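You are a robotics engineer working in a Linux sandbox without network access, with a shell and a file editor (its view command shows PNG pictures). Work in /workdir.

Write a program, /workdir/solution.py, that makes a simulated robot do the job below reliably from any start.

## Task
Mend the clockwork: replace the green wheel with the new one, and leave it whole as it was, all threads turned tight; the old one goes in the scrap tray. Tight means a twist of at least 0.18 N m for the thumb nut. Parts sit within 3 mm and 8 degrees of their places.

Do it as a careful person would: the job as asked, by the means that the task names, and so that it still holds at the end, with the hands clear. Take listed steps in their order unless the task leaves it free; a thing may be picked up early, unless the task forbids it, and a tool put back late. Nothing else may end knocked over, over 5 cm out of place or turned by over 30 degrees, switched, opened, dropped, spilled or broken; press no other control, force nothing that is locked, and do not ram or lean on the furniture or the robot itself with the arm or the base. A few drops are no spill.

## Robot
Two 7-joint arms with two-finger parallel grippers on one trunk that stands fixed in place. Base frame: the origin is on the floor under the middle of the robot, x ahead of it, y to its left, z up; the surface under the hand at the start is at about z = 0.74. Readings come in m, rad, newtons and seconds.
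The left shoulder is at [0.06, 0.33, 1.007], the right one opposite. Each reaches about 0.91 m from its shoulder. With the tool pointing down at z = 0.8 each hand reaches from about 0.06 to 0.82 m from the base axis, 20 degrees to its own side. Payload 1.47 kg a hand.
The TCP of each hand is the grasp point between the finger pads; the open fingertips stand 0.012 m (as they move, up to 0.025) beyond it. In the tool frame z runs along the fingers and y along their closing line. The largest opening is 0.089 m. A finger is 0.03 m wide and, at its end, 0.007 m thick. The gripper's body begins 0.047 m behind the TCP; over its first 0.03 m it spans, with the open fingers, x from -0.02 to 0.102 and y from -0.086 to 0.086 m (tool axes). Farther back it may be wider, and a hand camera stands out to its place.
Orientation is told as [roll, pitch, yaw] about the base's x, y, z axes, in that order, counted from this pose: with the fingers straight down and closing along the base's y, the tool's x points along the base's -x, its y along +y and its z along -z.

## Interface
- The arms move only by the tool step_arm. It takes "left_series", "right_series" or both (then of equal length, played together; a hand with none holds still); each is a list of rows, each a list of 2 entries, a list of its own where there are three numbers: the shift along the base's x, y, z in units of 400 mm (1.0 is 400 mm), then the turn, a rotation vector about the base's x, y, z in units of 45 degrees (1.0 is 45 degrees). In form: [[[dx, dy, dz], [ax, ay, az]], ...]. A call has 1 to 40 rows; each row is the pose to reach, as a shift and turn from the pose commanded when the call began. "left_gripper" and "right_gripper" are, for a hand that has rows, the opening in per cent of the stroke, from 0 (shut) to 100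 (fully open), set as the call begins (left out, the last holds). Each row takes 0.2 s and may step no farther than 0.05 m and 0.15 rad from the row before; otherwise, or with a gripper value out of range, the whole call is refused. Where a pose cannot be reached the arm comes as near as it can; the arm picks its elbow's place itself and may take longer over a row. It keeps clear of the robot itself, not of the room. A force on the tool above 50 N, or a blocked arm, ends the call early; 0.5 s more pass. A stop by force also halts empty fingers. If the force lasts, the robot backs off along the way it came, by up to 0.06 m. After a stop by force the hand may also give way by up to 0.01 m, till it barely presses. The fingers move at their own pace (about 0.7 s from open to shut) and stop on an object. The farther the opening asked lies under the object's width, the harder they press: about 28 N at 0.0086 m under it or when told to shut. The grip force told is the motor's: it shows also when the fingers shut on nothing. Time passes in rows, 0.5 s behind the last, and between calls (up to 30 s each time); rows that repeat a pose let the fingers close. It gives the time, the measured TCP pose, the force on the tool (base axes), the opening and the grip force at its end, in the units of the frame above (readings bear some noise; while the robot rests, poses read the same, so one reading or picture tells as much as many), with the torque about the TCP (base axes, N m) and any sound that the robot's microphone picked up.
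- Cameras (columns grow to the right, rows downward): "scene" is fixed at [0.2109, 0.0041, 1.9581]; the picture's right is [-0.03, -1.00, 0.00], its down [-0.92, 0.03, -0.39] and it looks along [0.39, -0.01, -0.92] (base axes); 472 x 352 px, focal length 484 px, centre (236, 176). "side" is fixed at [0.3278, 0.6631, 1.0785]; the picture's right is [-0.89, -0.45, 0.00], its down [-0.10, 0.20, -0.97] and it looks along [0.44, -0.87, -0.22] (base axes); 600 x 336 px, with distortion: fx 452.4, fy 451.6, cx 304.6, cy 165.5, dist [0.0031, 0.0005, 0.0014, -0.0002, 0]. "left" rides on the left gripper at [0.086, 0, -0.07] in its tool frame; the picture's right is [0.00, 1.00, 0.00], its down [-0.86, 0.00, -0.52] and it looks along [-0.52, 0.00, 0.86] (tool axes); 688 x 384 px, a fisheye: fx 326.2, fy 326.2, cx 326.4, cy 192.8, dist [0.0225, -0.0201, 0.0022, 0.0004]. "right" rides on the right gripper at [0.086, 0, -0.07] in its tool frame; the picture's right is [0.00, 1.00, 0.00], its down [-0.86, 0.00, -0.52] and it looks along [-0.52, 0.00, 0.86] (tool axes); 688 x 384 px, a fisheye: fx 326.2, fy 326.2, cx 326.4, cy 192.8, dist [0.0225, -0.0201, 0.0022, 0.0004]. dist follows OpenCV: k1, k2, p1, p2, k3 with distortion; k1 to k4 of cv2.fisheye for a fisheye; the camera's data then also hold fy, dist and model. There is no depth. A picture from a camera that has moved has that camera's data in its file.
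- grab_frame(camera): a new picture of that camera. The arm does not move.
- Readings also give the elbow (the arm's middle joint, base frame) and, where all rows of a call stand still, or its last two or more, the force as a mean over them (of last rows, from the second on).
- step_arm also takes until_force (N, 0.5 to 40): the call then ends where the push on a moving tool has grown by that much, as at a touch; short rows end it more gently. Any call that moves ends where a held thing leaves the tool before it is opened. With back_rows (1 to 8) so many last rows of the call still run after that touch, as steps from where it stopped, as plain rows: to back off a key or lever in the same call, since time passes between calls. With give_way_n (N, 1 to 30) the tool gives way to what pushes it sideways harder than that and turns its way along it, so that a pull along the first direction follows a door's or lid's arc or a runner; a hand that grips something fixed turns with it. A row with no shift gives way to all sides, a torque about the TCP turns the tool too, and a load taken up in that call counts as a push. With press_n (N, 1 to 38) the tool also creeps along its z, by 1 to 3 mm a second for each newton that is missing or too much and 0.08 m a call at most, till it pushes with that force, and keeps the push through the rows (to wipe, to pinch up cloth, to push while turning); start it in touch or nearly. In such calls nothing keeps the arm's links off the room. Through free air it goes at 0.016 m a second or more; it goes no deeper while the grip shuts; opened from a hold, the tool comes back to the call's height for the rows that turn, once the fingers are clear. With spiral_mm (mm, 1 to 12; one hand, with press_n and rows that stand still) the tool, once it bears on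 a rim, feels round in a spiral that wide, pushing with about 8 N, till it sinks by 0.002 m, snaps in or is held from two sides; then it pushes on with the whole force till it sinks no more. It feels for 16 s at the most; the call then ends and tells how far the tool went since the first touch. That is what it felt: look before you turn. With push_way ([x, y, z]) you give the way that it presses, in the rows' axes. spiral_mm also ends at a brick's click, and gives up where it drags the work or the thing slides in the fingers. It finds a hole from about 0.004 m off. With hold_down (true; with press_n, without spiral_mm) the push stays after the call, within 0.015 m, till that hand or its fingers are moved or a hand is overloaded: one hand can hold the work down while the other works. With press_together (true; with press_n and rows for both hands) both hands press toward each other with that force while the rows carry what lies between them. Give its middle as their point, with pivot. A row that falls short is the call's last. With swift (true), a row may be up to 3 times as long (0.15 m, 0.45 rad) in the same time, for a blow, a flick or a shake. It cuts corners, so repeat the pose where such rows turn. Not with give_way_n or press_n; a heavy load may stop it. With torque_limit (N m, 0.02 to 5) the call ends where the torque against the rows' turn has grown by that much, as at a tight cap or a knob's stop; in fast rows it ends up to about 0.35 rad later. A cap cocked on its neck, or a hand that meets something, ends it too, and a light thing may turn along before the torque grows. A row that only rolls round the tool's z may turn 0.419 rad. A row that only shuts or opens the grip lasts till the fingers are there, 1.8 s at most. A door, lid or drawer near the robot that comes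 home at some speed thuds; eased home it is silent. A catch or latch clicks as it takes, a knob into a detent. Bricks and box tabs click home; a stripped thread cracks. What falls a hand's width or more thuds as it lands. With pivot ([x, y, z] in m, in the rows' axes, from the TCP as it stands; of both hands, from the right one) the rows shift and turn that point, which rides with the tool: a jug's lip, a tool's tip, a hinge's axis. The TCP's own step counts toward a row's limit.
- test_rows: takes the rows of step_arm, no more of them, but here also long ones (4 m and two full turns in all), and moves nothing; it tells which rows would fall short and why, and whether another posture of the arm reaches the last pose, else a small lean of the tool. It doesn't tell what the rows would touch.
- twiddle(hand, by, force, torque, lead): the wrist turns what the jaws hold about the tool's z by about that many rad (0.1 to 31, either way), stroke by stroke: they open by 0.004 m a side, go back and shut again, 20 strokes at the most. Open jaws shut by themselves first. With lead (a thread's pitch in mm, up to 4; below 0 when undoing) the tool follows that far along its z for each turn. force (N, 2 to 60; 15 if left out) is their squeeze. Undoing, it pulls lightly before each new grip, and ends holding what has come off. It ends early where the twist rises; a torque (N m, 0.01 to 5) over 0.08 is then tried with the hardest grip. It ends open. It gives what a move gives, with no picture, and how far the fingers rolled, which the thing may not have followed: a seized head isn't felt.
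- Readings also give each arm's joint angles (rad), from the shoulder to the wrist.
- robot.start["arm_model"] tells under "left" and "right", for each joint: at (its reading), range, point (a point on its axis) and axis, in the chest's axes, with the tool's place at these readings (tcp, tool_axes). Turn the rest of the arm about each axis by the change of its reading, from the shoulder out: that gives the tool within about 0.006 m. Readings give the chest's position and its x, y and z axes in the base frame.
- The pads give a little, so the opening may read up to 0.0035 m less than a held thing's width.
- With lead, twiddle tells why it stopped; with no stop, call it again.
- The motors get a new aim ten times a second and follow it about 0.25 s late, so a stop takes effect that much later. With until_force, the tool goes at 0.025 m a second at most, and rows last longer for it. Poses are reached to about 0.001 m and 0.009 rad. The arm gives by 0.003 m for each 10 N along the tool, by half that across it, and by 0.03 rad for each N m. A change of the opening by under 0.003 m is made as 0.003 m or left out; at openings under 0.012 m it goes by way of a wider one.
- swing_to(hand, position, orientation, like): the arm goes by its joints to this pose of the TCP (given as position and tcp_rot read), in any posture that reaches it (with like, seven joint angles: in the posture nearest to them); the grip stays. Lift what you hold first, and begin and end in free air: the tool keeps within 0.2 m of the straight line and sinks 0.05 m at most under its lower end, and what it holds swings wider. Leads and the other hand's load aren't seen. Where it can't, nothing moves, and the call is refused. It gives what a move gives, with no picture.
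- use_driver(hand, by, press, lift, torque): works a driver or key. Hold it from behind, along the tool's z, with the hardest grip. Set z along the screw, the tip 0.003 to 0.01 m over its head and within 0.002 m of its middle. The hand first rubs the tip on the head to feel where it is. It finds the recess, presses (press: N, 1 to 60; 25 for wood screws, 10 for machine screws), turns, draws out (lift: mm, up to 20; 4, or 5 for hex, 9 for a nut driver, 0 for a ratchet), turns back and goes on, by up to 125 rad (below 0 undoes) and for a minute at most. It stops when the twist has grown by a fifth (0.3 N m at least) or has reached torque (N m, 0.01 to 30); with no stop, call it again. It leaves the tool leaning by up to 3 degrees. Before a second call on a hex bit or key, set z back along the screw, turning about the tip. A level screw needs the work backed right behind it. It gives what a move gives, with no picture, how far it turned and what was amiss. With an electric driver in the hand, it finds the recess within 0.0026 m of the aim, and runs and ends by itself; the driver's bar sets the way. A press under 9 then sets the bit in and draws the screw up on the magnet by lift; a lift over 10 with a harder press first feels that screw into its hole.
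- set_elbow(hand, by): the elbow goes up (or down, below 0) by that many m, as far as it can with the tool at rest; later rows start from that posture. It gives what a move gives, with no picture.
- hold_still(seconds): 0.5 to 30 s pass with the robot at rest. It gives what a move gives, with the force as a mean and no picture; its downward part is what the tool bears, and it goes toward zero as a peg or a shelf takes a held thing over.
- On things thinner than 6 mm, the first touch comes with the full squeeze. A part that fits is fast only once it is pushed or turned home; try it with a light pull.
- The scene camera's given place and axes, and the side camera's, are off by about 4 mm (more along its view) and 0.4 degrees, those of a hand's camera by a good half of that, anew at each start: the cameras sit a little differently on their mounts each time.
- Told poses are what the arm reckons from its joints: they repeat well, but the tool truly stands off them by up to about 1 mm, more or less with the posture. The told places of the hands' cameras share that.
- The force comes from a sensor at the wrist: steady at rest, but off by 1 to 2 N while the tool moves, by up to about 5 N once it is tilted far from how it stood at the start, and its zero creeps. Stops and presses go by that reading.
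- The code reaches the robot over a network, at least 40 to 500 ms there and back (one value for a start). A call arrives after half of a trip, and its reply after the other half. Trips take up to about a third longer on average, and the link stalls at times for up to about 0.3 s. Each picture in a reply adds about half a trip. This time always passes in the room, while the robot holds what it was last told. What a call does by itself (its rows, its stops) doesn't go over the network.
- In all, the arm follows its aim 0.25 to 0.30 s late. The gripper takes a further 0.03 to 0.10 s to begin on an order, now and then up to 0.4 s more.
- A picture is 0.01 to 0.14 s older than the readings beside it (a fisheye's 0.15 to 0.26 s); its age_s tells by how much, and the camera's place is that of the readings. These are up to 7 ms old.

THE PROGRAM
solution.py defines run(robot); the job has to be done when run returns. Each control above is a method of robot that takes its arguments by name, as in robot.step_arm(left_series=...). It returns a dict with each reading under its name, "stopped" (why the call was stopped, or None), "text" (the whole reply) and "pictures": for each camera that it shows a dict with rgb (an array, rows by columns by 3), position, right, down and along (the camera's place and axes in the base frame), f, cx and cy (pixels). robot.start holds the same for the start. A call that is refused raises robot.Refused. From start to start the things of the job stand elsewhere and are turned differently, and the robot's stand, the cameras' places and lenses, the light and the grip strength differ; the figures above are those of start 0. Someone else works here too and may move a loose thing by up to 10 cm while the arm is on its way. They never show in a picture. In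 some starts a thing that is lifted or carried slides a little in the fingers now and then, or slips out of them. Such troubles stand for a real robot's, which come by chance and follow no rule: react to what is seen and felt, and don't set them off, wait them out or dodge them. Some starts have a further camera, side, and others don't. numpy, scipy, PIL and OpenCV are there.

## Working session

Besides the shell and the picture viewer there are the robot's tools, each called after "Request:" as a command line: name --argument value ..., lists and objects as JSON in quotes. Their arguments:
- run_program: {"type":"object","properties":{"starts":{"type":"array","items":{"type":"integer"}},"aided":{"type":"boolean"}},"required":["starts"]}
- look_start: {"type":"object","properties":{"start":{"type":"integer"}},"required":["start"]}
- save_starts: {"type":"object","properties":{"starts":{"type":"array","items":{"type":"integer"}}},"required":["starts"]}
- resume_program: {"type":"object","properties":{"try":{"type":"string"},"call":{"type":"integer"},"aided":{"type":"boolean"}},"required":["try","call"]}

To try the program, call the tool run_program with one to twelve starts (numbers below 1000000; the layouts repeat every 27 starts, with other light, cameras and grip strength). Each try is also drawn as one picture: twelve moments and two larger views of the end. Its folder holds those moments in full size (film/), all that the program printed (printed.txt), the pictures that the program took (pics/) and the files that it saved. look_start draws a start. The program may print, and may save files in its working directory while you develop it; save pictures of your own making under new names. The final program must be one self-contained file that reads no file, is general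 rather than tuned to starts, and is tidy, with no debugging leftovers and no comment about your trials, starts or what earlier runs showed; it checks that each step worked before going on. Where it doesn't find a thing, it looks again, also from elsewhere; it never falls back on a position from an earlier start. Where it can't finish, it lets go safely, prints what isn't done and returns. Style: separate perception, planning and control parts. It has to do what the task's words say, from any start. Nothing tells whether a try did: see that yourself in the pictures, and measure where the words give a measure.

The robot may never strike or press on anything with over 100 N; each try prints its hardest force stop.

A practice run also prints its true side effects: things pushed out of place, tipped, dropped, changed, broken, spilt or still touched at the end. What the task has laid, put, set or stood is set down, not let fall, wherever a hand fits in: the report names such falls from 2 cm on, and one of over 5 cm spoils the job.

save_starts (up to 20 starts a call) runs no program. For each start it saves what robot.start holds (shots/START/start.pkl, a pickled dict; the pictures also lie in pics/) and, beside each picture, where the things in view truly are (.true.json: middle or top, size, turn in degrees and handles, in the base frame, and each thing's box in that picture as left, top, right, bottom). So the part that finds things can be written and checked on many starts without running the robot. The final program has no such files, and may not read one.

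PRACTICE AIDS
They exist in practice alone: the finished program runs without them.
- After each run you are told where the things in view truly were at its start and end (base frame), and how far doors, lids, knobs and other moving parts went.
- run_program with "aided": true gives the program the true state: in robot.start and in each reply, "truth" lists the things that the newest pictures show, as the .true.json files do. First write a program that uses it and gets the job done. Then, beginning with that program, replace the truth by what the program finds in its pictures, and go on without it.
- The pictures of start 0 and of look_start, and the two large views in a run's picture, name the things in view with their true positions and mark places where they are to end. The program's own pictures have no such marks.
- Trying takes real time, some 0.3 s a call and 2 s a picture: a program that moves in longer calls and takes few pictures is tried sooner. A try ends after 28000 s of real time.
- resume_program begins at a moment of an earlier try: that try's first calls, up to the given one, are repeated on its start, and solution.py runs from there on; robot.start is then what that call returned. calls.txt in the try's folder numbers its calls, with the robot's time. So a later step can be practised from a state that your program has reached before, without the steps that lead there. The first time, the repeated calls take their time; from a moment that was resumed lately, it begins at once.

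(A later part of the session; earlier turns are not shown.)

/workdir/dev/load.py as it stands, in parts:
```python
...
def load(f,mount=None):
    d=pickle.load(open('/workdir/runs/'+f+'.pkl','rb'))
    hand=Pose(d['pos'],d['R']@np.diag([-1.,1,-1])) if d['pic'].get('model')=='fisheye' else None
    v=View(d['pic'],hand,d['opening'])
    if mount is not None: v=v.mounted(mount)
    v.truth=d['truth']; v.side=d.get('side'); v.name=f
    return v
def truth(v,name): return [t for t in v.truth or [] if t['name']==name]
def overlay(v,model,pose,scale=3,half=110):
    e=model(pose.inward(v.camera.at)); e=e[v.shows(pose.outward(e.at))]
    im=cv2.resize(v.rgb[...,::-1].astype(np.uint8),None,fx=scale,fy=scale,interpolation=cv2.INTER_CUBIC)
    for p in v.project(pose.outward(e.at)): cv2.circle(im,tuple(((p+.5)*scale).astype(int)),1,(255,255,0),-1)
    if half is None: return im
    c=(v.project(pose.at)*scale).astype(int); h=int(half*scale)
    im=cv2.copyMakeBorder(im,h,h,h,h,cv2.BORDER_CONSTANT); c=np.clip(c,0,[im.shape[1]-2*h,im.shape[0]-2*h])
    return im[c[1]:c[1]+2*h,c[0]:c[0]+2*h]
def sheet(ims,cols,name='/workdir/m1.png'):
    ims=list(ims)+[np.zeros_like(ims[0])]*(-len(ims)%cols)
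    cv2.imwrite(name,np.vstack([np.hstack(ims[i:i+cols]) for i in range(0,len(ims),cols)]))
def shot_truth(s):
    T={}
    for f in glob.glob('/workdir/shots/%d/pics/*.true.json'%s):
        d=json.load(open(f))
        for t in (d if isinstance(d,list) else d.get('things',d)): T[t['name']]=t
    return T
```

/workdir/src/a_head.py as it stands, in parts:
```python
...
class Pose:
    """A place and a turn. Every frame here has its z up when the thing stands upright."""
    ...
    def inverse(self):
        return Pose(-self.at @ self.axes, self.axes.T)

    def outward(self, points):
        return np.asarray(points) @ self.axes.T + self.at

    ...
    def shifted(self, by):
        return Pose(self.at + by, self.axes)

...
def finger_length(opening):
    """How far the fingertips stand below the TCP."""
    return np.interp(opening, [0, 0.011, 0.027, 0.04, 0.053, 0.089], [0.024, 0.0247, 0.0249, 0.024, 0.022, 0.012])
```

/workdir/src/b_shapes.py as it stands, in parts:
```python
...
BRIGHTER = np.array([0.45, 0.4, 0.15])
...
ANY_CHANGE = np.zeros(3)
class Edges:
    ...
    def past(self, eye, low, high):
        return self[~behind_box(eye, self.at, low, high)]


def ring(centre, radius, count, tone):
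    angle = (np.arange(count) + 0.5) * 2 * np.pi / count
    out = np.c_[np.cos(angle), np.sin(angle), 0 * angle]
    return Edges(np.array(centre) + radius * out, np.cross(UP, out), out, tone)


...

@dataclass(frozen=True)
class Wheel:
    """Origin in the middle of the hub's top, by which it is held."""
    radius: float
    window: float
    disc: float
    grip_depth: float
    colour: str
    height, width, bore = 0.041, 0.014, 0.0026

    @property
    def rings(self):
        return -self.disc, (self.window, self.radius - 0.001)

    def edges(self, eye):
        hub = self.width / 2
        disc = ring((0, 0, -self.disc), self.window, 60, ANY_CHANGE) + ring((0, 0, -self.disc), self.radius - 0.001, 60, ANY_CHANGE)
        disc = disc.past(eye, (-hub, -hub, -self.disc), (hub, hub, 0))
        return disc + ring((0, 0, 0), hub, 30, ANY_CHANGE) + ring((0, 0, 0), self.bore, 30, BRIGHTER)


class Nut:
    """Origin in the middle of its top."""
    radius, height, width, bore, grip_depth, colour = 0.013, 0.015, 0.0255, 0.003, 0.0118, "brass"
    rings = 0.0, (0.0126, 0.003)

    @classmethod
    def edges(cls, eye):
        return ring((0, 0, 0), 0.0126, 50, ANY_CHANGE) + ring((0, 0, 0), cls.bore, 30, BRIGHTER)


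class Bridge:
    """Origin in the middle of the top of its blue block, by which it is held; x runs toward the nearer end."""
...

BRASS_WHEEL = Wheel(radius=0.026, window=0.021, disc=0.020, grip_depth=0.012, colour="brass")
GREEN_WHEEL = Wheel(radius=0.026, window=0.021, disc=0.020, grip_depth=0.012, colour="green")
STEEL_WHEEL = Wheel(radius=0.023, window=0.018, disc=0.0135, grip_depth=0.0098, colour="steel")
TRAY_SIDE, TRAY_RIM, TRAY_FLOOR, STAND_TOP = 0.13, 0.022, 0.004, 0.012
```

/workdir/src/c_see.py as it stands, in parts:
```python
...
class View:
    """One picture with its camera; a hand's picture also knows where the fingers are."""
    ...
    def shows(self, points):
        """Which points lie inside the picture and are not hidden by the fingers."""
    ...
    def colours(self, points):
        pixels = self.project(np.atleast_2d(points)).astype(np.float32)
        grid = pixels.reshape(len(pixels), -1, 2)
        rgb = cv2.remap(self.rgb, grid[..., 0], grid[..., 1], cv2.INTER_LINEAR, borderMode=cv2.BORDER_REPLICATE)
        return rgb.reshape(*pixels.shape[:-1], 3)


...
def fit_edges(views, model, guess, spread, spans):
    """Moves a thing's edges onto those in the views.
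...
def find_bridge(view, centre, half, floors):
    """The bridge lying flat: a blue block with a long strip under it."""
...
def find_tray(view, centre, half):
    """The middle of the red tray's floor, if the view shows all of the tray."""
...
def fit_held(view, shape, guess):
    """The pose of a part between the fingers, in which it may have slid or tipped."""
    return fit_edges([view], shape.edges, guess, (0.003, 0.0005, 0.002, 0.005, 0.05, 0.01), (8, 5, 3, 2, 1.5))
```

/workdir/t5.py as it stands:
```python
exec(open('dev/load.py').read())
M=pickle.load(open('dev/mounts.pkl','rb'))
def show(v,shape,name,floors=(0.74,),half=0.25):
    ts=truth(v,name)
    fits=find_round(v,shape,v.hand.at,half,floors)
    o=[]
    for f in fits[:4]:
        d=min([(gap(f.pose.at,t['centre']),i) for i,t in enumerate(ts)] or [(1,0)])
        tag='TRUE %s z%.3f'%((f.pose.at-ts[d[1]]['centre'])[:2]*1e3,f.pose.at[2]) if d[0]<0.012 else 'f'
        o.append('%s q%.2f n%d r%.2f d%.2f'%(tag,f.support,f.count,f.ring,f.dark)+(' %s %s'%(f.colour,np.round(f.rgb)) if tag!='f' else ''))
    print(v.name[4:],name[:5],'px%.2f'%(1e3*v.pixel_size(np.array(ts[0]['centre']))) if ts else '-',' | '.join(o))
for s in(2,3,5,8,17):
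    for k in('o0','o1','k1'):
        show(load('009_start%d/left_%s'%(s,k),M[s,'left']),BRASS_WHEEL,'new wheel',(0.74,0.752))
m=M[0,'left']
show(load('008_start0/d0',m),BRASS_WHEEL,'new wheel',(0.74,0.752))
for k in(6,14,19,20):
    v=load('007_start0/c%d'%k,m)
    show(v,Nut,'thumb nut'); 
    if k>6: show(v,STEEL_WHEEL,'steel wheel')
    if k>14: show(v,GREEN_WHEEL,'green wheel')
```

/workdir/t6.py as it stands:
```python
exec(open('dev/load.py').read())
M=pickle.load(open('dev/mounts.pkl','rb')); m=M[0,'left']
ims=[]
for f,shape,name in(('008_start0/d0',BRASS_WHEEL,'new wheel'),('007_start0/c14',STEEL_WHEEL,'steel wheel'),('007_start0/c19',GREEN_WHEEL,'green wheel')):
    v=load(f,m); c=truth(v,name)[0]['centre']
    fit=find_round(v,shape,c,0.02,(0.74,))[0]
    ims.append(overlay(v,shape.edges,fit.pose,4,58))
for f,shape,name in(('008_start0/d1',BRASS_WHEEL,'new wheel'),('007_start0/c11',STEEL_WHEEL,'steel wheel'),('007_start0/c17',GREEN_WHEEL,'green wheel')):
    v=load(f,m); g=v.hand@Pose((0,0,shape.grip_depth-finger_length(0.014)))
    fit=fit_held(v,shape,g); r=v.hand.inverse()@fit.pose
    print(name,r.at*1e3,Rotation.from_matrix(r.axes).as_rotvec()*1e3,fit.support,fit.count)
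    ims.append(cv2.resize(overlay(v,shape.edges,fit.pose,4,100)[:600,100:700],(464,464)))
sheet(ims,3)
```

View /workdir/m1.png

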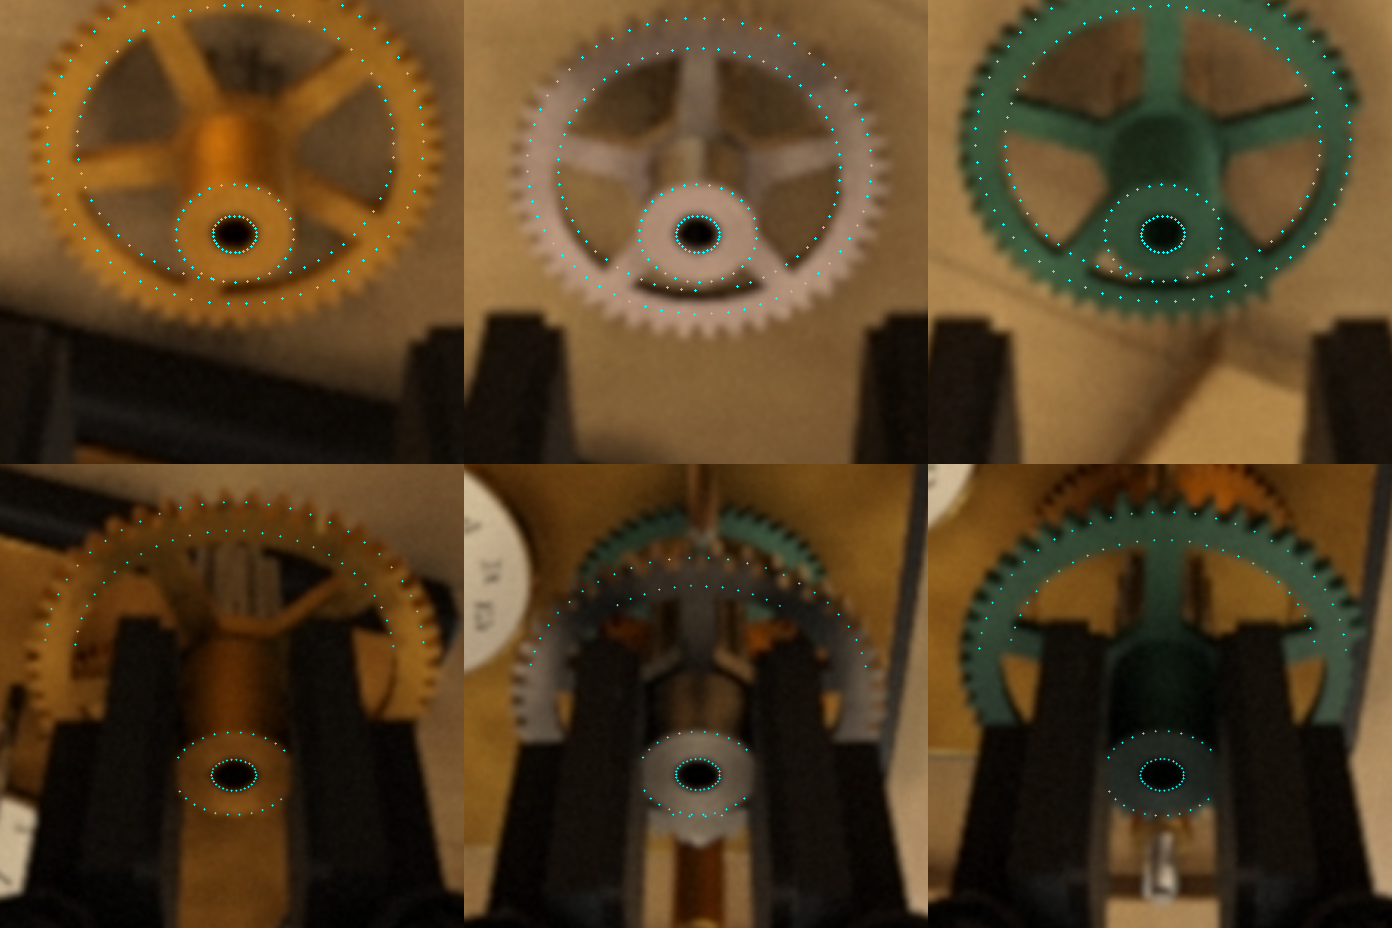

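```bash
cd /workdir; cat > t7.py <<'E'
exec(open('dev/load.py').read())
from scipy.optimize import minimize
M=pickle.load(open('dev/mounts.pkl','rb')); m=M[0,'left']
# radial profile of edge strength over (depth, radius), centred by hub top + bore alone
def hubmodel(eye): return ring((0,0,0),0.007,30,ANY_CHANGE)+ring((0,0,0),0.0026,30,BRIGHTER)
def scan(items,tag):
    D=np.arange(0.006,0.026,0.00025); Rr=np.arange(0.015,0.031,0.0001); S=np.zeros((len(D),len(Rr)))
    for v,c,z in items:
        f=fit_edges([v],hubmodel,Pose([c[0],c[1],z]),(.002,.002,0,0,0,0),(4,3,2,1.5))
        a=np.linspace(0,2*np.pi,360,endpoint=False); out=np.c_[np.cos(a),np.sin(a),0*a]
        for i,d in enumerate(D):
            P=f.pose.at+Rr[:,None,None]*out[None]-d*UP
            C=v.colours(P); ok=v.shows(P[::40]).all(0)
            g=np.gradient(cv2.GaussianBlur(C,(0,0),2),axis=0)[:,ok]
            S[i]+=np.linalg.norm(g,axis=2).mean(1)/v.level
    pk=(S==maximum_filter(S,(9,9)))
    o=sorted([(S[i,j],D[i],Rr[j]) for i,j in zip(*np.nonzero(pk))],reverse=True)[:6]
    print(tag,[(round(s*100,2),round(d*1e3,2),round(r*1e3,2)) for s,d,r in np.array(o).tolist()])
    im=cv2.applyColorMap((255*(S-S.min())/np.ptp(S)).astype(np.uint8),cv2.COLORMAP_JET); return cv2.resize(im,(480,320))
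def it(f,name,mm=m):
    v=load(f,mm); t=truth(v,name)[0]; return v,t['centre'],t['foot_top_z'][1]
ims=[scan([it('008_start0/d0','new wheel')],'brass d0'),scan([it('007_start0/c14','steel wheel')],'steel'),scan([it('007_start0/c19','green wheel')],'green')]
ims.append(scan([it('009_start%d/left_o0'%s,'new wheel',M[s,'left']) for s in(2,3,5,8,17)],'brass far'))
ims.append(scan([it('007_start0/c%d'%k,'new wheel') for k in(3,6,10)],'brass mid'))
ims.append(scan([it('007_start0/c20','steel wheel')],'steel2'))
sheet(ims,3)
E
python3 t7.py
```

```text
brass d0 [(3.21, 16.75, 21.2), (1.76, 11.75, 23.0), (1.65, 15.75, 25.8), (1.6, 17.5, 26.9), (1.54, 22.0, 24.5), (1.52, 23.75, 25.7)]
steel [(4.61, 11.25, 18.2), (2.26, 16.75, 22.0), (2.07, 18.75, 21.7), (1.96, 6.25, 20.1), (1.83, 10.75, 22.4), (1.38, 19.0, 15.5)]
green [(2.73, 19.25, 27.0), (2.52, 18.75, 20.9), (1.92, 25.0, 25.4), (1.89, 17.25, 25.2), (1.67, 22.75, 23.0), (1.62, 13.0, 22.9)]
brass far [(12.67, 16.75, 21.3), (8.31, 17.5, 26.5), (7.25, 11.5, 23.4), (6.8, 23.5, 24.2), (5.65, 6.0, 15.9), (5.42, 6.25, 18.1)]
brass mid [(8.41, 16.5, 21.4), (7.36, 16.5, 26.4), (5.86, 18.0, 27.8), (5.51, 20.0, 23.8), (5.32, 21.0, 22.1), (3.7, 24.0, 19.5)]
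steel2 [(3.32, 12.5, 23.9), (2.34, 12.25, 17.6), (1.88, 7.5, 20.5), (1.67, 15.75, 19.8), (1.61, 6.0, 18.2), (1.4, 8.25, 15.9)]/workdir/t7.py:15: RuntimeWarning: Mean of empty slice.
  S[i]+=np.linalg.norm(g,axis=2).mean(1)/v.level
numpy/_core/_methods.py:136: RuntimeWarning: invalid value encountered in divide
  ret = um.true_divide(
/workdir/t7.py:19: RuntimeWarning: invalid value encountered in cast
  im=cv2.applyColorMap((255*(S-S.min())/np.ptp(S)).astype(np.uint8),cv2.COLORMAP_JET); return cv2.resize(im,(480,320))
```

View /workdir/m1.png

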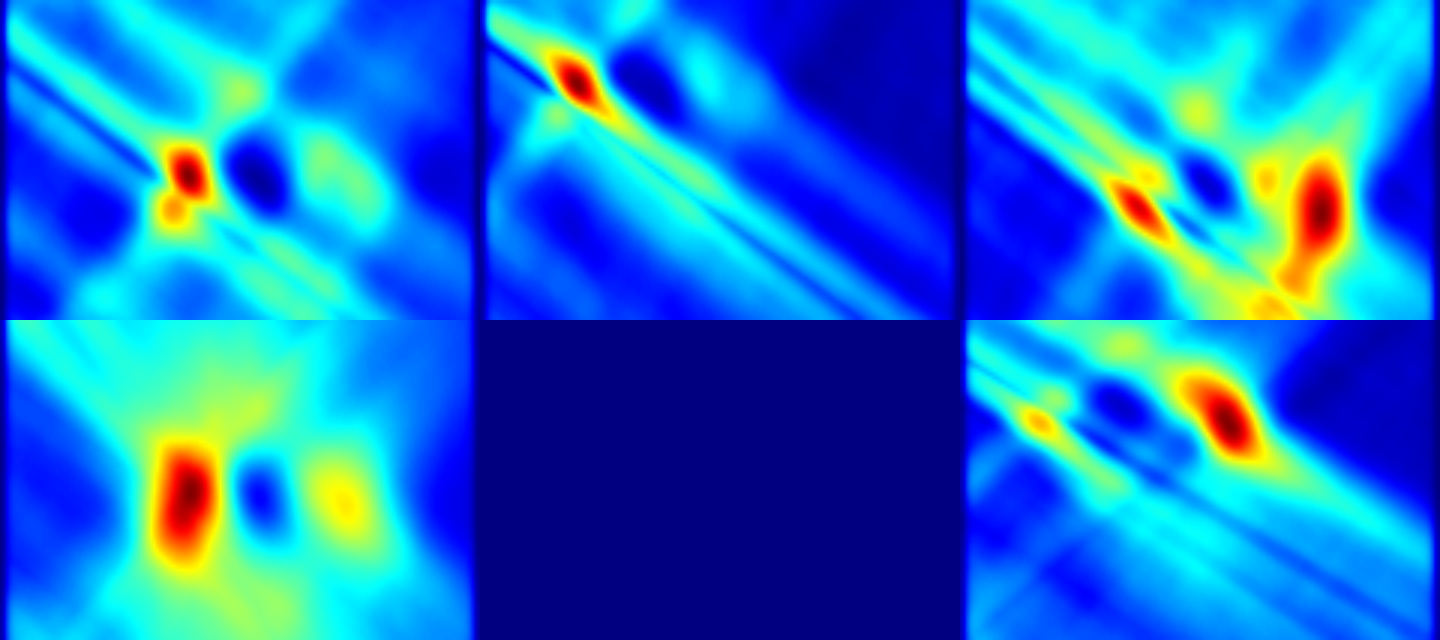

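```bash
cd /workdir; python3 - <<'E'
s=open('src/b_shapes.py').read()
a=s.index("@dataclass(frozen=True)\nclass Wheel"); b=s.index("class Nut")
s=s[:a]+'''@dataclass(frozen=True)
class Wheel:
    """Origin in the middle of the hub's top, by which it is held; the spoked disc lies that far below."""
    radius: float
    disc: float
    grip_depth: float
    colour: str
    height, width, bore, rim, thickness = 0.041, 0.014, 0.0026, 0.0048, 0.004

    @property
    def rings(self):
        return -self.disc, (self.radius - self.rim, self.radius + 0.0004)

    def edges(self, eye):
        hub, window = self.width / 2, self.radius - self.rim
        upper = ring((0, 0, -self.disc), window, 90, ANY_CHANGE).past(eye, (-hub, -hub, -self.disc), (hub, hub, 0))
        return upper + ring((0, 0, 0), hub, 30, ANY_CHANGE) + ring((0, 0, 0), self.bore, 30, BRIGHTER)


'''+s[b:]
s=s.replace("radius=0.026, window=0.021, disc=0.020","radius=0.026, disc=0.017").replace("radius=0.023, window=0.018, disc=0.0135, grip_depth=0.0098","radius=0.023, disc=0.011, grip_depth=0.0088")
open('src/b_shapes.py','w').write(s)
E
python3 t5.py | cut -c1-230; python3 t6.py
```

```text
start2/left_o0 new w px1.06 TRUE [1.   0.32] z0.793 q0.95 n148 r0.77 d0.63 brass [227. 151.  58.] | TRUE [8.43 3.39] z0.781 q0.88 n148 r0.65 d0.62 brass [214. 142.  54.] | f q0.47 n136 r0.43 d-0.27 | f q0.43 n138 r0.42 d0.22
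start2/left_o1 new w px1.17 TRUE [1.51 1.4 ] z0.793 q0.96 n32 r0.30 d0.01 brass [194. 131.  51.] | f q0.96 n34 r0.30 d0.07 | f q0.61 n59 r0.30 d-0.42 | f q0.57 n55 r0.28 d-0.31
start2/left_k1 new w px0.93 TRUE [0.29 1.65] z0.793 q0.95 n139 r0.63 d0.60 brass [226. 167.  82.] | f q0.53 n139 r0.57 d0.22 | TRUE [-0.26 -3.69] z0.793 q0.45 n139 r0.55 d-0.55 brass [172. 114.  54.] | f q0.24 n150 r0.34 d-0.01
start3/left_o0 new w px0.93 TRUE [0.67 0.01] z0.781 q0.92 n150 r0.69 d0.77 brass [139.  88.  26.] | TRUE [-2.   -0.82] z0.793 q0.67 n150 r0.64 d0.77 brass [138.  87.  27.] | f q0.47 n136 r0.36 d0.11 | f q0.43 n136 r0.38 d0.24
start3/left_o1 new w px0.95 TRUE [1.21 0.16] z0.781 q0.97 n147 r0.77 d0.76 brass [189. 127.  44.] | TRUE [-2.89 -7.64] z0.793 q0.62 n147 r0.75 d0.76 brass [182. 123.  42.] | f q0.50 n140 r0.42 d0.20 | f q0.45 n139 r0.39 d0.10
start3/left_k1 new w px0.95 TRUE [0.79 1.06] z0.781 q0.97 n100 r0.48 d0.67 brass [220. 164.  67.] | f q0.62 n84 r0.45 d0.37 | f q0.42 n139 r0.36 d0.27 | f q0.42 n138 r0.37 d0.13
start5/left_o0 new w px0.99 TRUE [ 0.66 -0.72] z0.793 q0.97 n150 r0.76 d0.94 brass [171. 112.  39.] | TRUE [6.73 1.14] z0.781 q0.71 n150 r0.67 d0.94 brass [165. 108.  38.] | f q0.55 n136 r0.42 d0.19 | f q0.51 n136 r0.42 d-0.14
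start5/left_o1 new w px1.06 TRUE [ 1.01 -0.36] z0.793 q0.96 n60 r0.52 d0.11 brass [179. 123.  45.] | TRUE [8.08 7.32] z0.781 q0.70 n61 r0.48 d-0.07 brass [173. 118.  44.] | f q0.66 n140 r0.40 d0.22 | f q0.58 n139 r0.35 d0.24
start5/left_k1 new w px0.90 TRUE [0.53 0.14] z0.793 q0.94 n137 r0.63 d0.90 brass [235. 192.  98.] | TRUE [-2.75 11.36] z0.781 q0.60 n137 r0.54 d-0.25 brass [203. 154.  74.] | f q0.29 n150 r0.34 d0.00 | f q0.28 n150 r0.38 d-0.00
start8/left_o0 new w px1.14 TRUE [ 1.53 -0.27] z0.781 q0.75 n147 r0.67 d0.89 brass [86. 57. 16.] | TRUE [-2.09  7.36] z0.793 q0.62 n147 r0.64 d0.82 brass [89. 58. 19.] | f q0.49 n136 r0.40 d-0.78 | f q0.47 n138 r0.38 d0.24
start8/left_o1 new w px0.89 TRUE [ 1.4  -0.53] z0.781 q0.92 n150 r0.71 d0.92 brass [187. 139.  52.] | TRUE [-3.83  2.25] z0.793 q0.64 n150 r0.67 d0.91 brass [181. 134.  50.] | f q0.59 n139 r0.35 d0.23 | f q0.56 n140 r0.41 d0.23
start8/left_k1 new w px0.74 TRUE [-0.28 -0.52] z0.781 q0.94 n150 r0.63 d0.96 brass [251. 218.  97.] | TRUE [7.81 0.92] z0.793 q0.54 n142 r0.60 d0.95 brass [236. 187.  80.] | f q0.34 n150 r0.33 d0.45 | f q0.29 n150 r0.33 d0.00
start17/left_o0 new w px0.95 TRUE [ 0.95 -0.88] z0.781 q0.83 n150 r0.63 d0.86 brass [121.  73.  21.] | TRUE [-1.78  1.35] z0.793 q0.72 n150 r0.61 d0.86 brass [119.  72.  21.] | f q0.47 n136 r0.39 d0.27 | f q0.47 n136 r0.40 d-0.73
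start17/left_o1 new w px0.88 TRUE [ 0.78 -0.5 ] z0.781 q0.95 n150 r0.76 d0.92 brass [158. 102.  33.] | TRUE [-3.76 -5.16] z0.793 q0.62 n150 r0.75 d0.92 brass [155.  99.  31.] | f q0.62 n139 r0.37 d0.24 | f q0.60 n140 r0.43 d0.17
start17/left_k1 new w px0.80 TRUE [ 0.51 -1.  ] z0.781 q0.87 n142 r0.66 d0.94 brass [156. 105.  34.] | TRUE [ 8.28 -8.41] z0.793 q0.56 n142 r0.65 d0.91 brass [152. 100.  34.] | f q0.28 n150 r0.35 d-0.01 | f q0.27 n150 r0.36 d-0.01
start0/d0 new w px0.53 TRUE [-0.48  0.29] z0.781 q0.89 n149 r0.73 d0.97 brass [160. 103.  30.] | f q0.47 n135 r0.59 d0.75 | f q0.40 n148 r0.52 d0.94 | f q0.38 n148 r0.54 d0.56
start0/c6 thumb px0.79 f q0.57 n80 r0.44 d0.89 | f q0.31 n80 r0.42 d0.48 | f q0.28 n80 r0.42 d0.02 | f q0.27 n80 r0.51 d-0.13
start0/c14 thumb px0.86 TRUE [-1.05  0.88] z0.755 q0.99 n80 r0.98 d0.84 brass [232. 210. 107.] | TRUE [-1.3  -0.27] z0.755 q0.91 n80 r0.77 d0.75 brass [174. 139.  60.] | f q0.58 n80 r0.46 d0.76 | TRUE [-5.07  6.74] z0.755 q0.23 n8
start0/c14 steel px0.53 TRUE [-0.53  0.34] z0.781 q0.90 n150 r0.65 d0.96 steel [164. 133. 110.] | f q0.48 n62 r0.29 d-0.12 | f q0.29 n134 r0.26 d0.01 | f q0.26 n136 r0.27 d-0.01
start0/c19 thumb px0.51 TRUE [-0.16 -0.13] z0.755 q0.92 n80 r0.89 d0.95 brass [181. 126.  37.] | f q0.58 n80 r0.39 d0.09 | f q0.46 n80 r0.39 d0.88 | f q0.27 n80 r0.40 d0.02
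start0/c19 steel px0.71 f q0.31 n150 r0.53 d-0.57 | f q0.29 n150 r0.54 d-0.16 | f q0.27 n149 r0.51 d-0.31 | f q0.21 n137 r0.32 d-0.06
start0/c19 green px0.53 f q0.88 n145 r0.69 d0.95 | TRUE [-0.37  0.32] z0.781 q0.72 n148 r0.74 d0.87 green [59. 85. 57.] | f q0.32 n99 r0.31 d0.02 | f q0.31 n138 r0.29 d0.16
start0/c20 thumb px0.96 f q0.60 n80 r0.45 d0.60 | f q0.33 n80 r0.41 d-0.01 | f q0.30 n80 r0.47 d-0.06 | f q0.21 n80 r0.47 d-0.33
start0/c20 steel px0.65 TRUE [0.74 2.27] z0.781 q0.69 n149 r0.66 d0.97 steel [96. 77. 59.] | f q0.29 n150 r0.69 d-0.36 | f q0.26 n148 r0.35 d0.10 | f q0.24 n150 r0.60 d-0.69
start0/c20 green px0.93 f q0.87 n137 r0.69 d0.86 | f q0.41 n139 r0.53 d0.34 | f q0.32 n150 r0.62 d-0.00 | f q0.24 n147 r0.36 d-0.00
new wheel [  0.06   0.37 -11.43] [-0.87  1.05  0.  ] 0.8013495340719476 89
steel wheel [ -0.19   0.27 -15.09] [ 0.06  2.82 -0.  ] 0.8535698801429339 68
green wheel [  0.09   0.1  -12.32] [ 0.68 -8.87  0.01] 0.7635067056768433 89
```

```bash
cd /workdir; cat > t8.py <<'E'
exec(open('dev/load.py').read())
import time
M=pickle.load(open('dev/mounts.pkl','rb')); m=M[0,'left']; ims=[]
for k in(6,10,14,19):
    v=load('007_start0/c%d'%k,m); t=truth(v,'clock bridge'); t0=time.time()
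    fs=find_bridge(v,v.hand.at,0.25,(0.74,))
    print(k,t and (t[0]['centre'],t[0]['yaw']),[(1e3*f.pose.outward([-0.019,0,0]),round(np.degrees(f.pose.yaw),1),round(f.support,2),f.count,round(float(f.ring),2)) for f in fs],'%.1fs'%(time.time()-t0))
    if k in(6,14): ims.append(overlay(v,Bridge.edges,fs[0].pose,1.8,190))
for k in(2,3,4,5):
    v=load('007_start0/c%d'%k,m); g=v.hand@Pose((0,0,Bridge.grip_depth-finger_length(0.015)))
    f=fit_held(v,Bridge,g); r=v.hand.inverse()@f.pose
    print('held',k,r.at*1e3,Rotation.from_matrix(r.axes).as_rotvec()*1e3,f.support,f.count)
    if k in(3,4): ims.append(overlay(v,Bridge.edges,f.pose.shifted([0,0,0]),1.8,None)[:684,250:934])
for n in('nl_held','nl_held2'):
    v=load('006_start0/'+n,m); g=v.hand@Pose((0,0,Nut.grip_depth-finger_length(0.025)))
    f=fit_held(v,Nut,g); r=v.hand.inverse()@f.pose
    print('held',n,r.at*1e3,Rotation.from_matrix(r.axes).as_rotvec()*1e3,f.support,f.count)
sheet(ims,2)
for s in range(27):
    st=pickle.load(open('shots/%d/start.pkl'%s,'rb')); T=shot_truth(s)
    c=T.get('scrap tray',{}); c=c.get('centre') or c.get('middle') or [0,0]
    p=find_tray(View(st['pictures']['scene']),(0.6,0),0.35)
    print(s,p and (p.at[:2]-c[:2])*1e3,find_tray.info[0]*1e3,'%.2f'%find_tray.info[1],end=' ;; ')
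for s in(2,3,5,8,17):
  for k in('o0','o1','k1'):
    v=load('009_start%d/right_%s'%(s,k),M[s,'right']); t=truth(v,'scrap tray')
    p=find_tray(v,v.hand.at,0.3); print(s,k,p and t and (p.at[:2]-t[0]['centre'][:2])*1e3,find_tray.info[0]*1e3,'%.2f'%find_tray.info[1],end=' ;; ')
E
python3 t8.py
```

```text
6 ([0.44, 0.032, 0.749], -90.0) [(array([439.53,  32.05, 758.05]), np.float64(90.2), 0.9, 144, 0.19)] 0.4s
10 ([0.44, 0.032, 0.749], -90.0) [(array([439.29,  31.61, 757.99]), np.float64(90.6), 0.83, 110, 0.21)] 0.4s
14 ([0.44, 0.032, 0.749], -90.0) [(array([439.29,  31.67, 757.95]), np.float64(90.3), 0.87, 144, 0.19)] 0.4s
19 ([0.44, 0.032, 0.749], -90.0) [] 0.0s
held 2 [  0.9    0.32 -13.79] [ 0.25 -8.3  -1.83] 0.8321392399895073 98
held 3 [  0.87   0.25 -13.96] [ 0.25 -9.79 -0.06] 0.8401701538842992 98
held 4 [  0.31   0.51 -13.7 ] [  0.58 -13.04  -0.14] 0.7987938382167779 98
held 5 [  0.59   0.12 -14.24] [  0.32 -10.27   0.58] 0.8420145250855954 97
held nl_held [ -0.33   0.11 -12.97] [-0.06  4.71  0.  ] 0.8587001217416332 70
held nl_held2 [  0.3    0.58 -12.51] [ -0.41 -10.61  -0.01] 0.9188780307367546 70
0 [ 7. -4.] [120. 126.] 0.79 ;; 1 [ 5.5 -4. ] [129. 132.] 0.90 ;; 2 [ -3. -11.] [126. 132.] 0.94 ;; 3 [0.5 0. ] [123. 132.] 0.90 ;; 4 [ 0. -2.] [132. 132.] 0.91 ;; 5 [ -9.5 -10. ] [129. 132.] 0.94 ;; 6 [-13.5  -3.5] [123. 129.] 0.93 ;; 7 [  3. -11.] [126. 132.] 0.90 ;; 8 [-2.5  5.5] [129. 129.] 0.95 ;; 9 [ 10.5 -10. ] [129. 132.] 0.93 ;; 10 None [123. 132.] 0.69 ;; 11 [ -6. -13.] [120. 132.] 0.95 ;; 12 [-9.5 -0.5] [123. 129.] 0.94 ;; 13 [-3.5 -5. ] [123. 132.] 0.97 ;; 14 [-2.5  6.5] [123. 129.] 0.93 ;; 15 [ 703.5 -120. ] [123. 132.] 0.90 ;; 16 [-1.5 -4. ] [129. 132.] 0.89 ;; 17 None [114. 117.] 0.95 ;; 18 [-7.  3.] [120. 126.] 0.72 ;; 19 [-3. -5.] [126. 132.] 0.95 ;;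 20 [2.5 2. ] [129. 132.] 0.88 ;; 21 [-0.5 -4.5] [123. 129.] 0.88 ;; 22 [1. 1.] [120. 132.] 0.94 ;; 23 [-3.  -9.5] [126. 129.] 0.95 ;; 24 [-4.5  0. ] [123. 132.] 0.96 ;; 25 [ 717.  -220.5] [120. 129.] 0.97 ;; 26 [5.31 5.33] [125.18 132.85] 0.90 ;; 2 o0 [ 2.2 -2. ] [129. 132.] 0.91 ;; 2 o1 None [117.  78.] 0.56 ;; 2 k1 None [ 84. 144.] 0.80 ;; 3 o0 [ 2.5 -2.1] [123. 132.] 0.93 ;; 3 o1 None [ 69.59 120.15] 0.56 ;; 3 k1 None [ 87. 144.] 0.72 ;; 5 o0 [ 1.3 -3.2] [126. 135.] 0.94 ;; 5 o1 None [ 84.02 126.03] 0.54 ;; 5 k1 None [ 72. 144.] 0.83 ;; 8 o0 [-0.8 -3.9] [129. 135.] 0.93 ;; 8 o1 None [123. 105.] 0.69 ;; 8 k1 [2.7 0.3] [129. 138.] 0.83 ;; 17 o0 [ 0.6 -2.6] [120. 126.] 0.89 ;; 17 o1 None [60.  3.] 1.00 ;; 17 k1 None [ 86.96 125.38] 0.52 ;; 
```

View /workdir/m1.png

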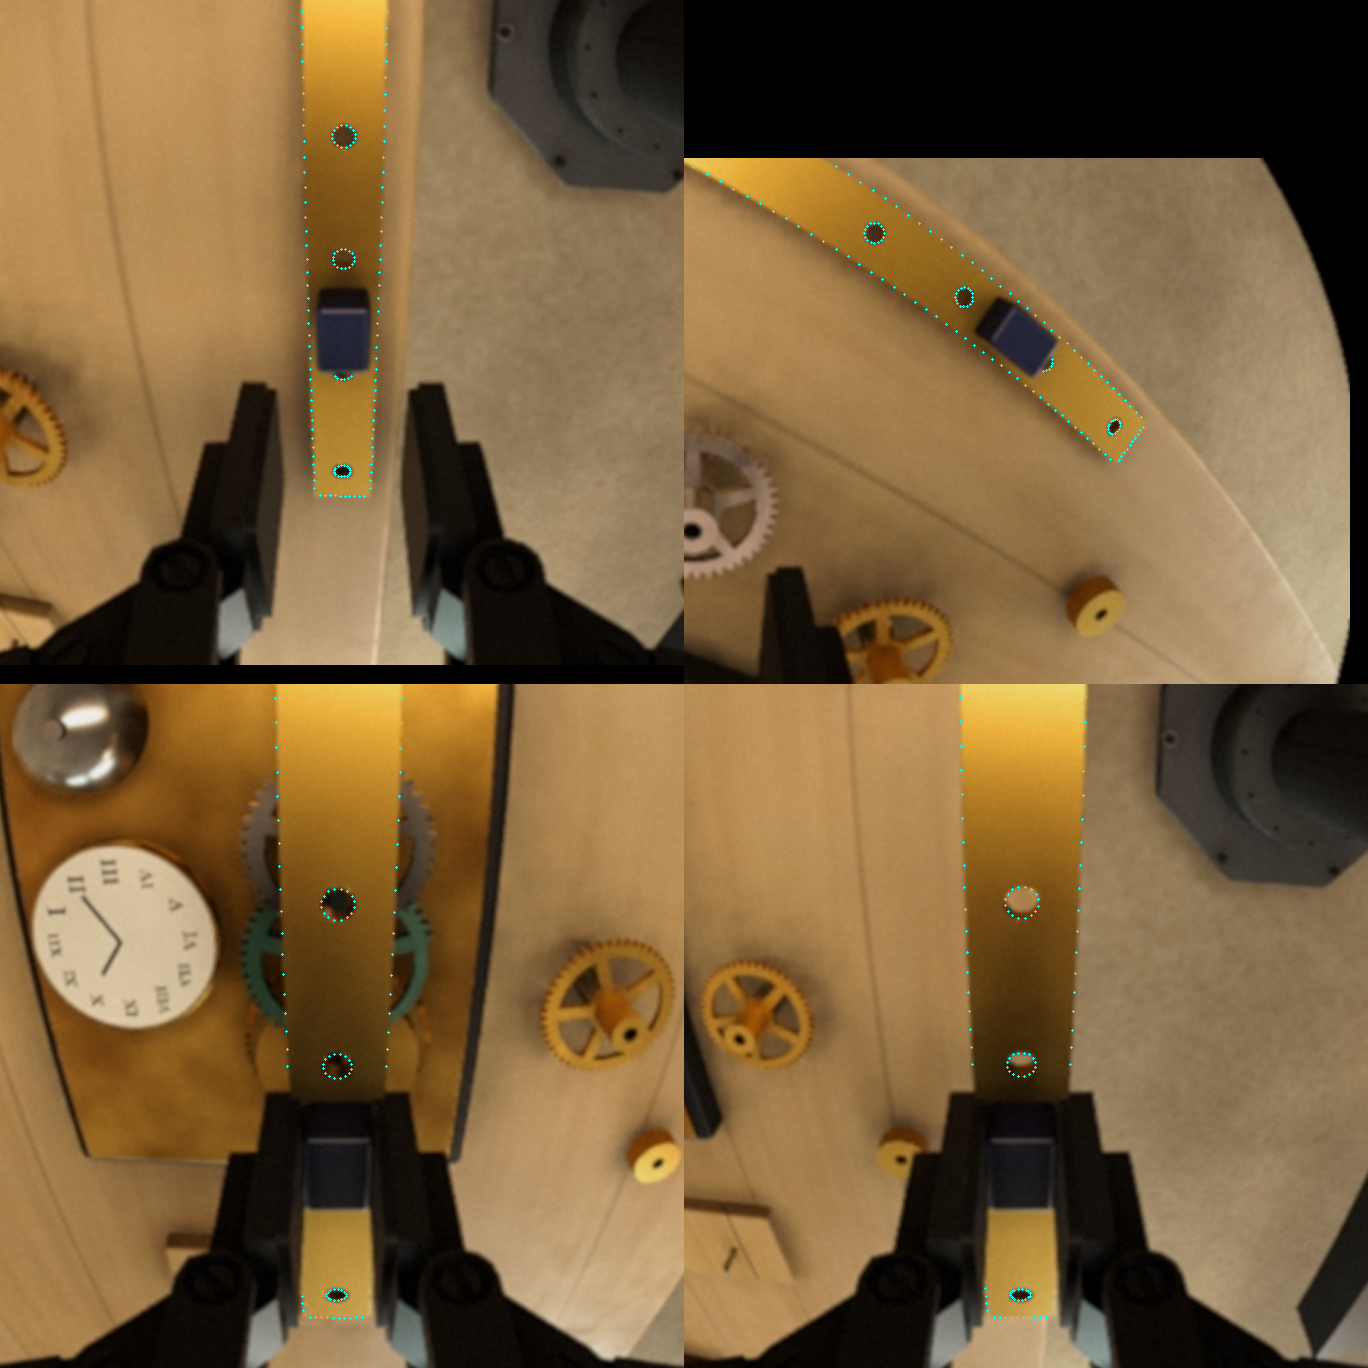

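```bash
cd /workdir; ls runs/010_start0 runs/010_start0/pics; cat runs/010_start0/pics/*left.json | head -c 700; echo; df -h . | tail -1; grep -o "stopped': [\"'][^\"]\{0,200\}" -h runs/0*/printed.txt | sed 's/row [0-9]*/row N/' | cut -c1-170 | sort | uniq -c | sort -rn | head; grep -h "since the first touch" runs/010_start0/printed.txt | cut -c330-600; grep -n "swing" dev/*.py | head -3
```

```text
runs/010_start0:
calls.txt
film
film.png
n_end.pkl
n_end.png
n_held.pkl
n_held.png
n_on.pkl
n_on.png
n_over.pkl
n_over.png
n_tight.pkl
n_tight.png
pics
printed.txt
solution.py

runs/010_start0/pics:
132_left.json
132_left.png
139_left.json
139_left.png
157_left.json
157_left.png
189_left.json
189_left.png
211_left.json
211_left.png
{"position": [0.4246, 0.1297, 0.9505], "right": [-0.4817, 0.8763, 0.0016], "down": [0.7506, 0.4117, 0.5167], "along": [0.4522, 0.2502, -0.8562], "f": 326.2, "cx": 326.4, "cy": 192.8, "fy": 326.2, "dist": [0.0225, -0.0201, 0.0022, 0.0004], "model": "fisheye", "age_s": 0.158}{"position": [0.5848, 0.1856, 0.9286], "right": [0.5784, 0.8158, -0.0009], "down": [0.6978, -0.4943, 0.5184], "along": [0.4224, -0.3005, -0.8552], "f": 326.2, "cx": 326.4, "cy": 192.8, "fy": 326.2, "dist": [0.0225, -0.0201, 0.0022, 0.0004], "model": "fisheye", "age_s": 0.161}{"position": [0.5846, 0.1866, 0.9168], "right": [0.5783, 0.8158, -0.0045], "down": [0.7013, -0.4943, 0.5136], "along": [0.4168, -0.3002, -0.8581], "f"
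/dev/vda        252G  1.8G   80G   3% /
      9 stopped': "stopped in row N (left hand): the force on the tool changed by as much as was asked; the commanded pose now lies on the row's line, as far along as the tool go
      1 stopped': 'stopped in row N (left hand): the torque grew by the amount asked; the commanded pose is now the measured one', 'stopped in row 14 (left hand)': 'the torque gr
      1 stopped': 'stopped in row N (left hand): it sank and bears again, or is held from two sides; the commanded pose is now the measured one', 'the left tool went since the fi
      1 stopped': 'it has come off its thread and is still held', 't': 311.0, 'fingers rolled': -14.329, 'strokes': 7}
      1 stopped': "stopped in row N (right hand): the force on the tool changed by as much as was asked; the commanded pose now lies on the row's line, as far along as the tool g
0028, 0.0003, -0.0051], 'stopped in row 3 (left hand)': 'it sank and bears again, or is held from two sides; the commanded pose is now the measured one'}
```

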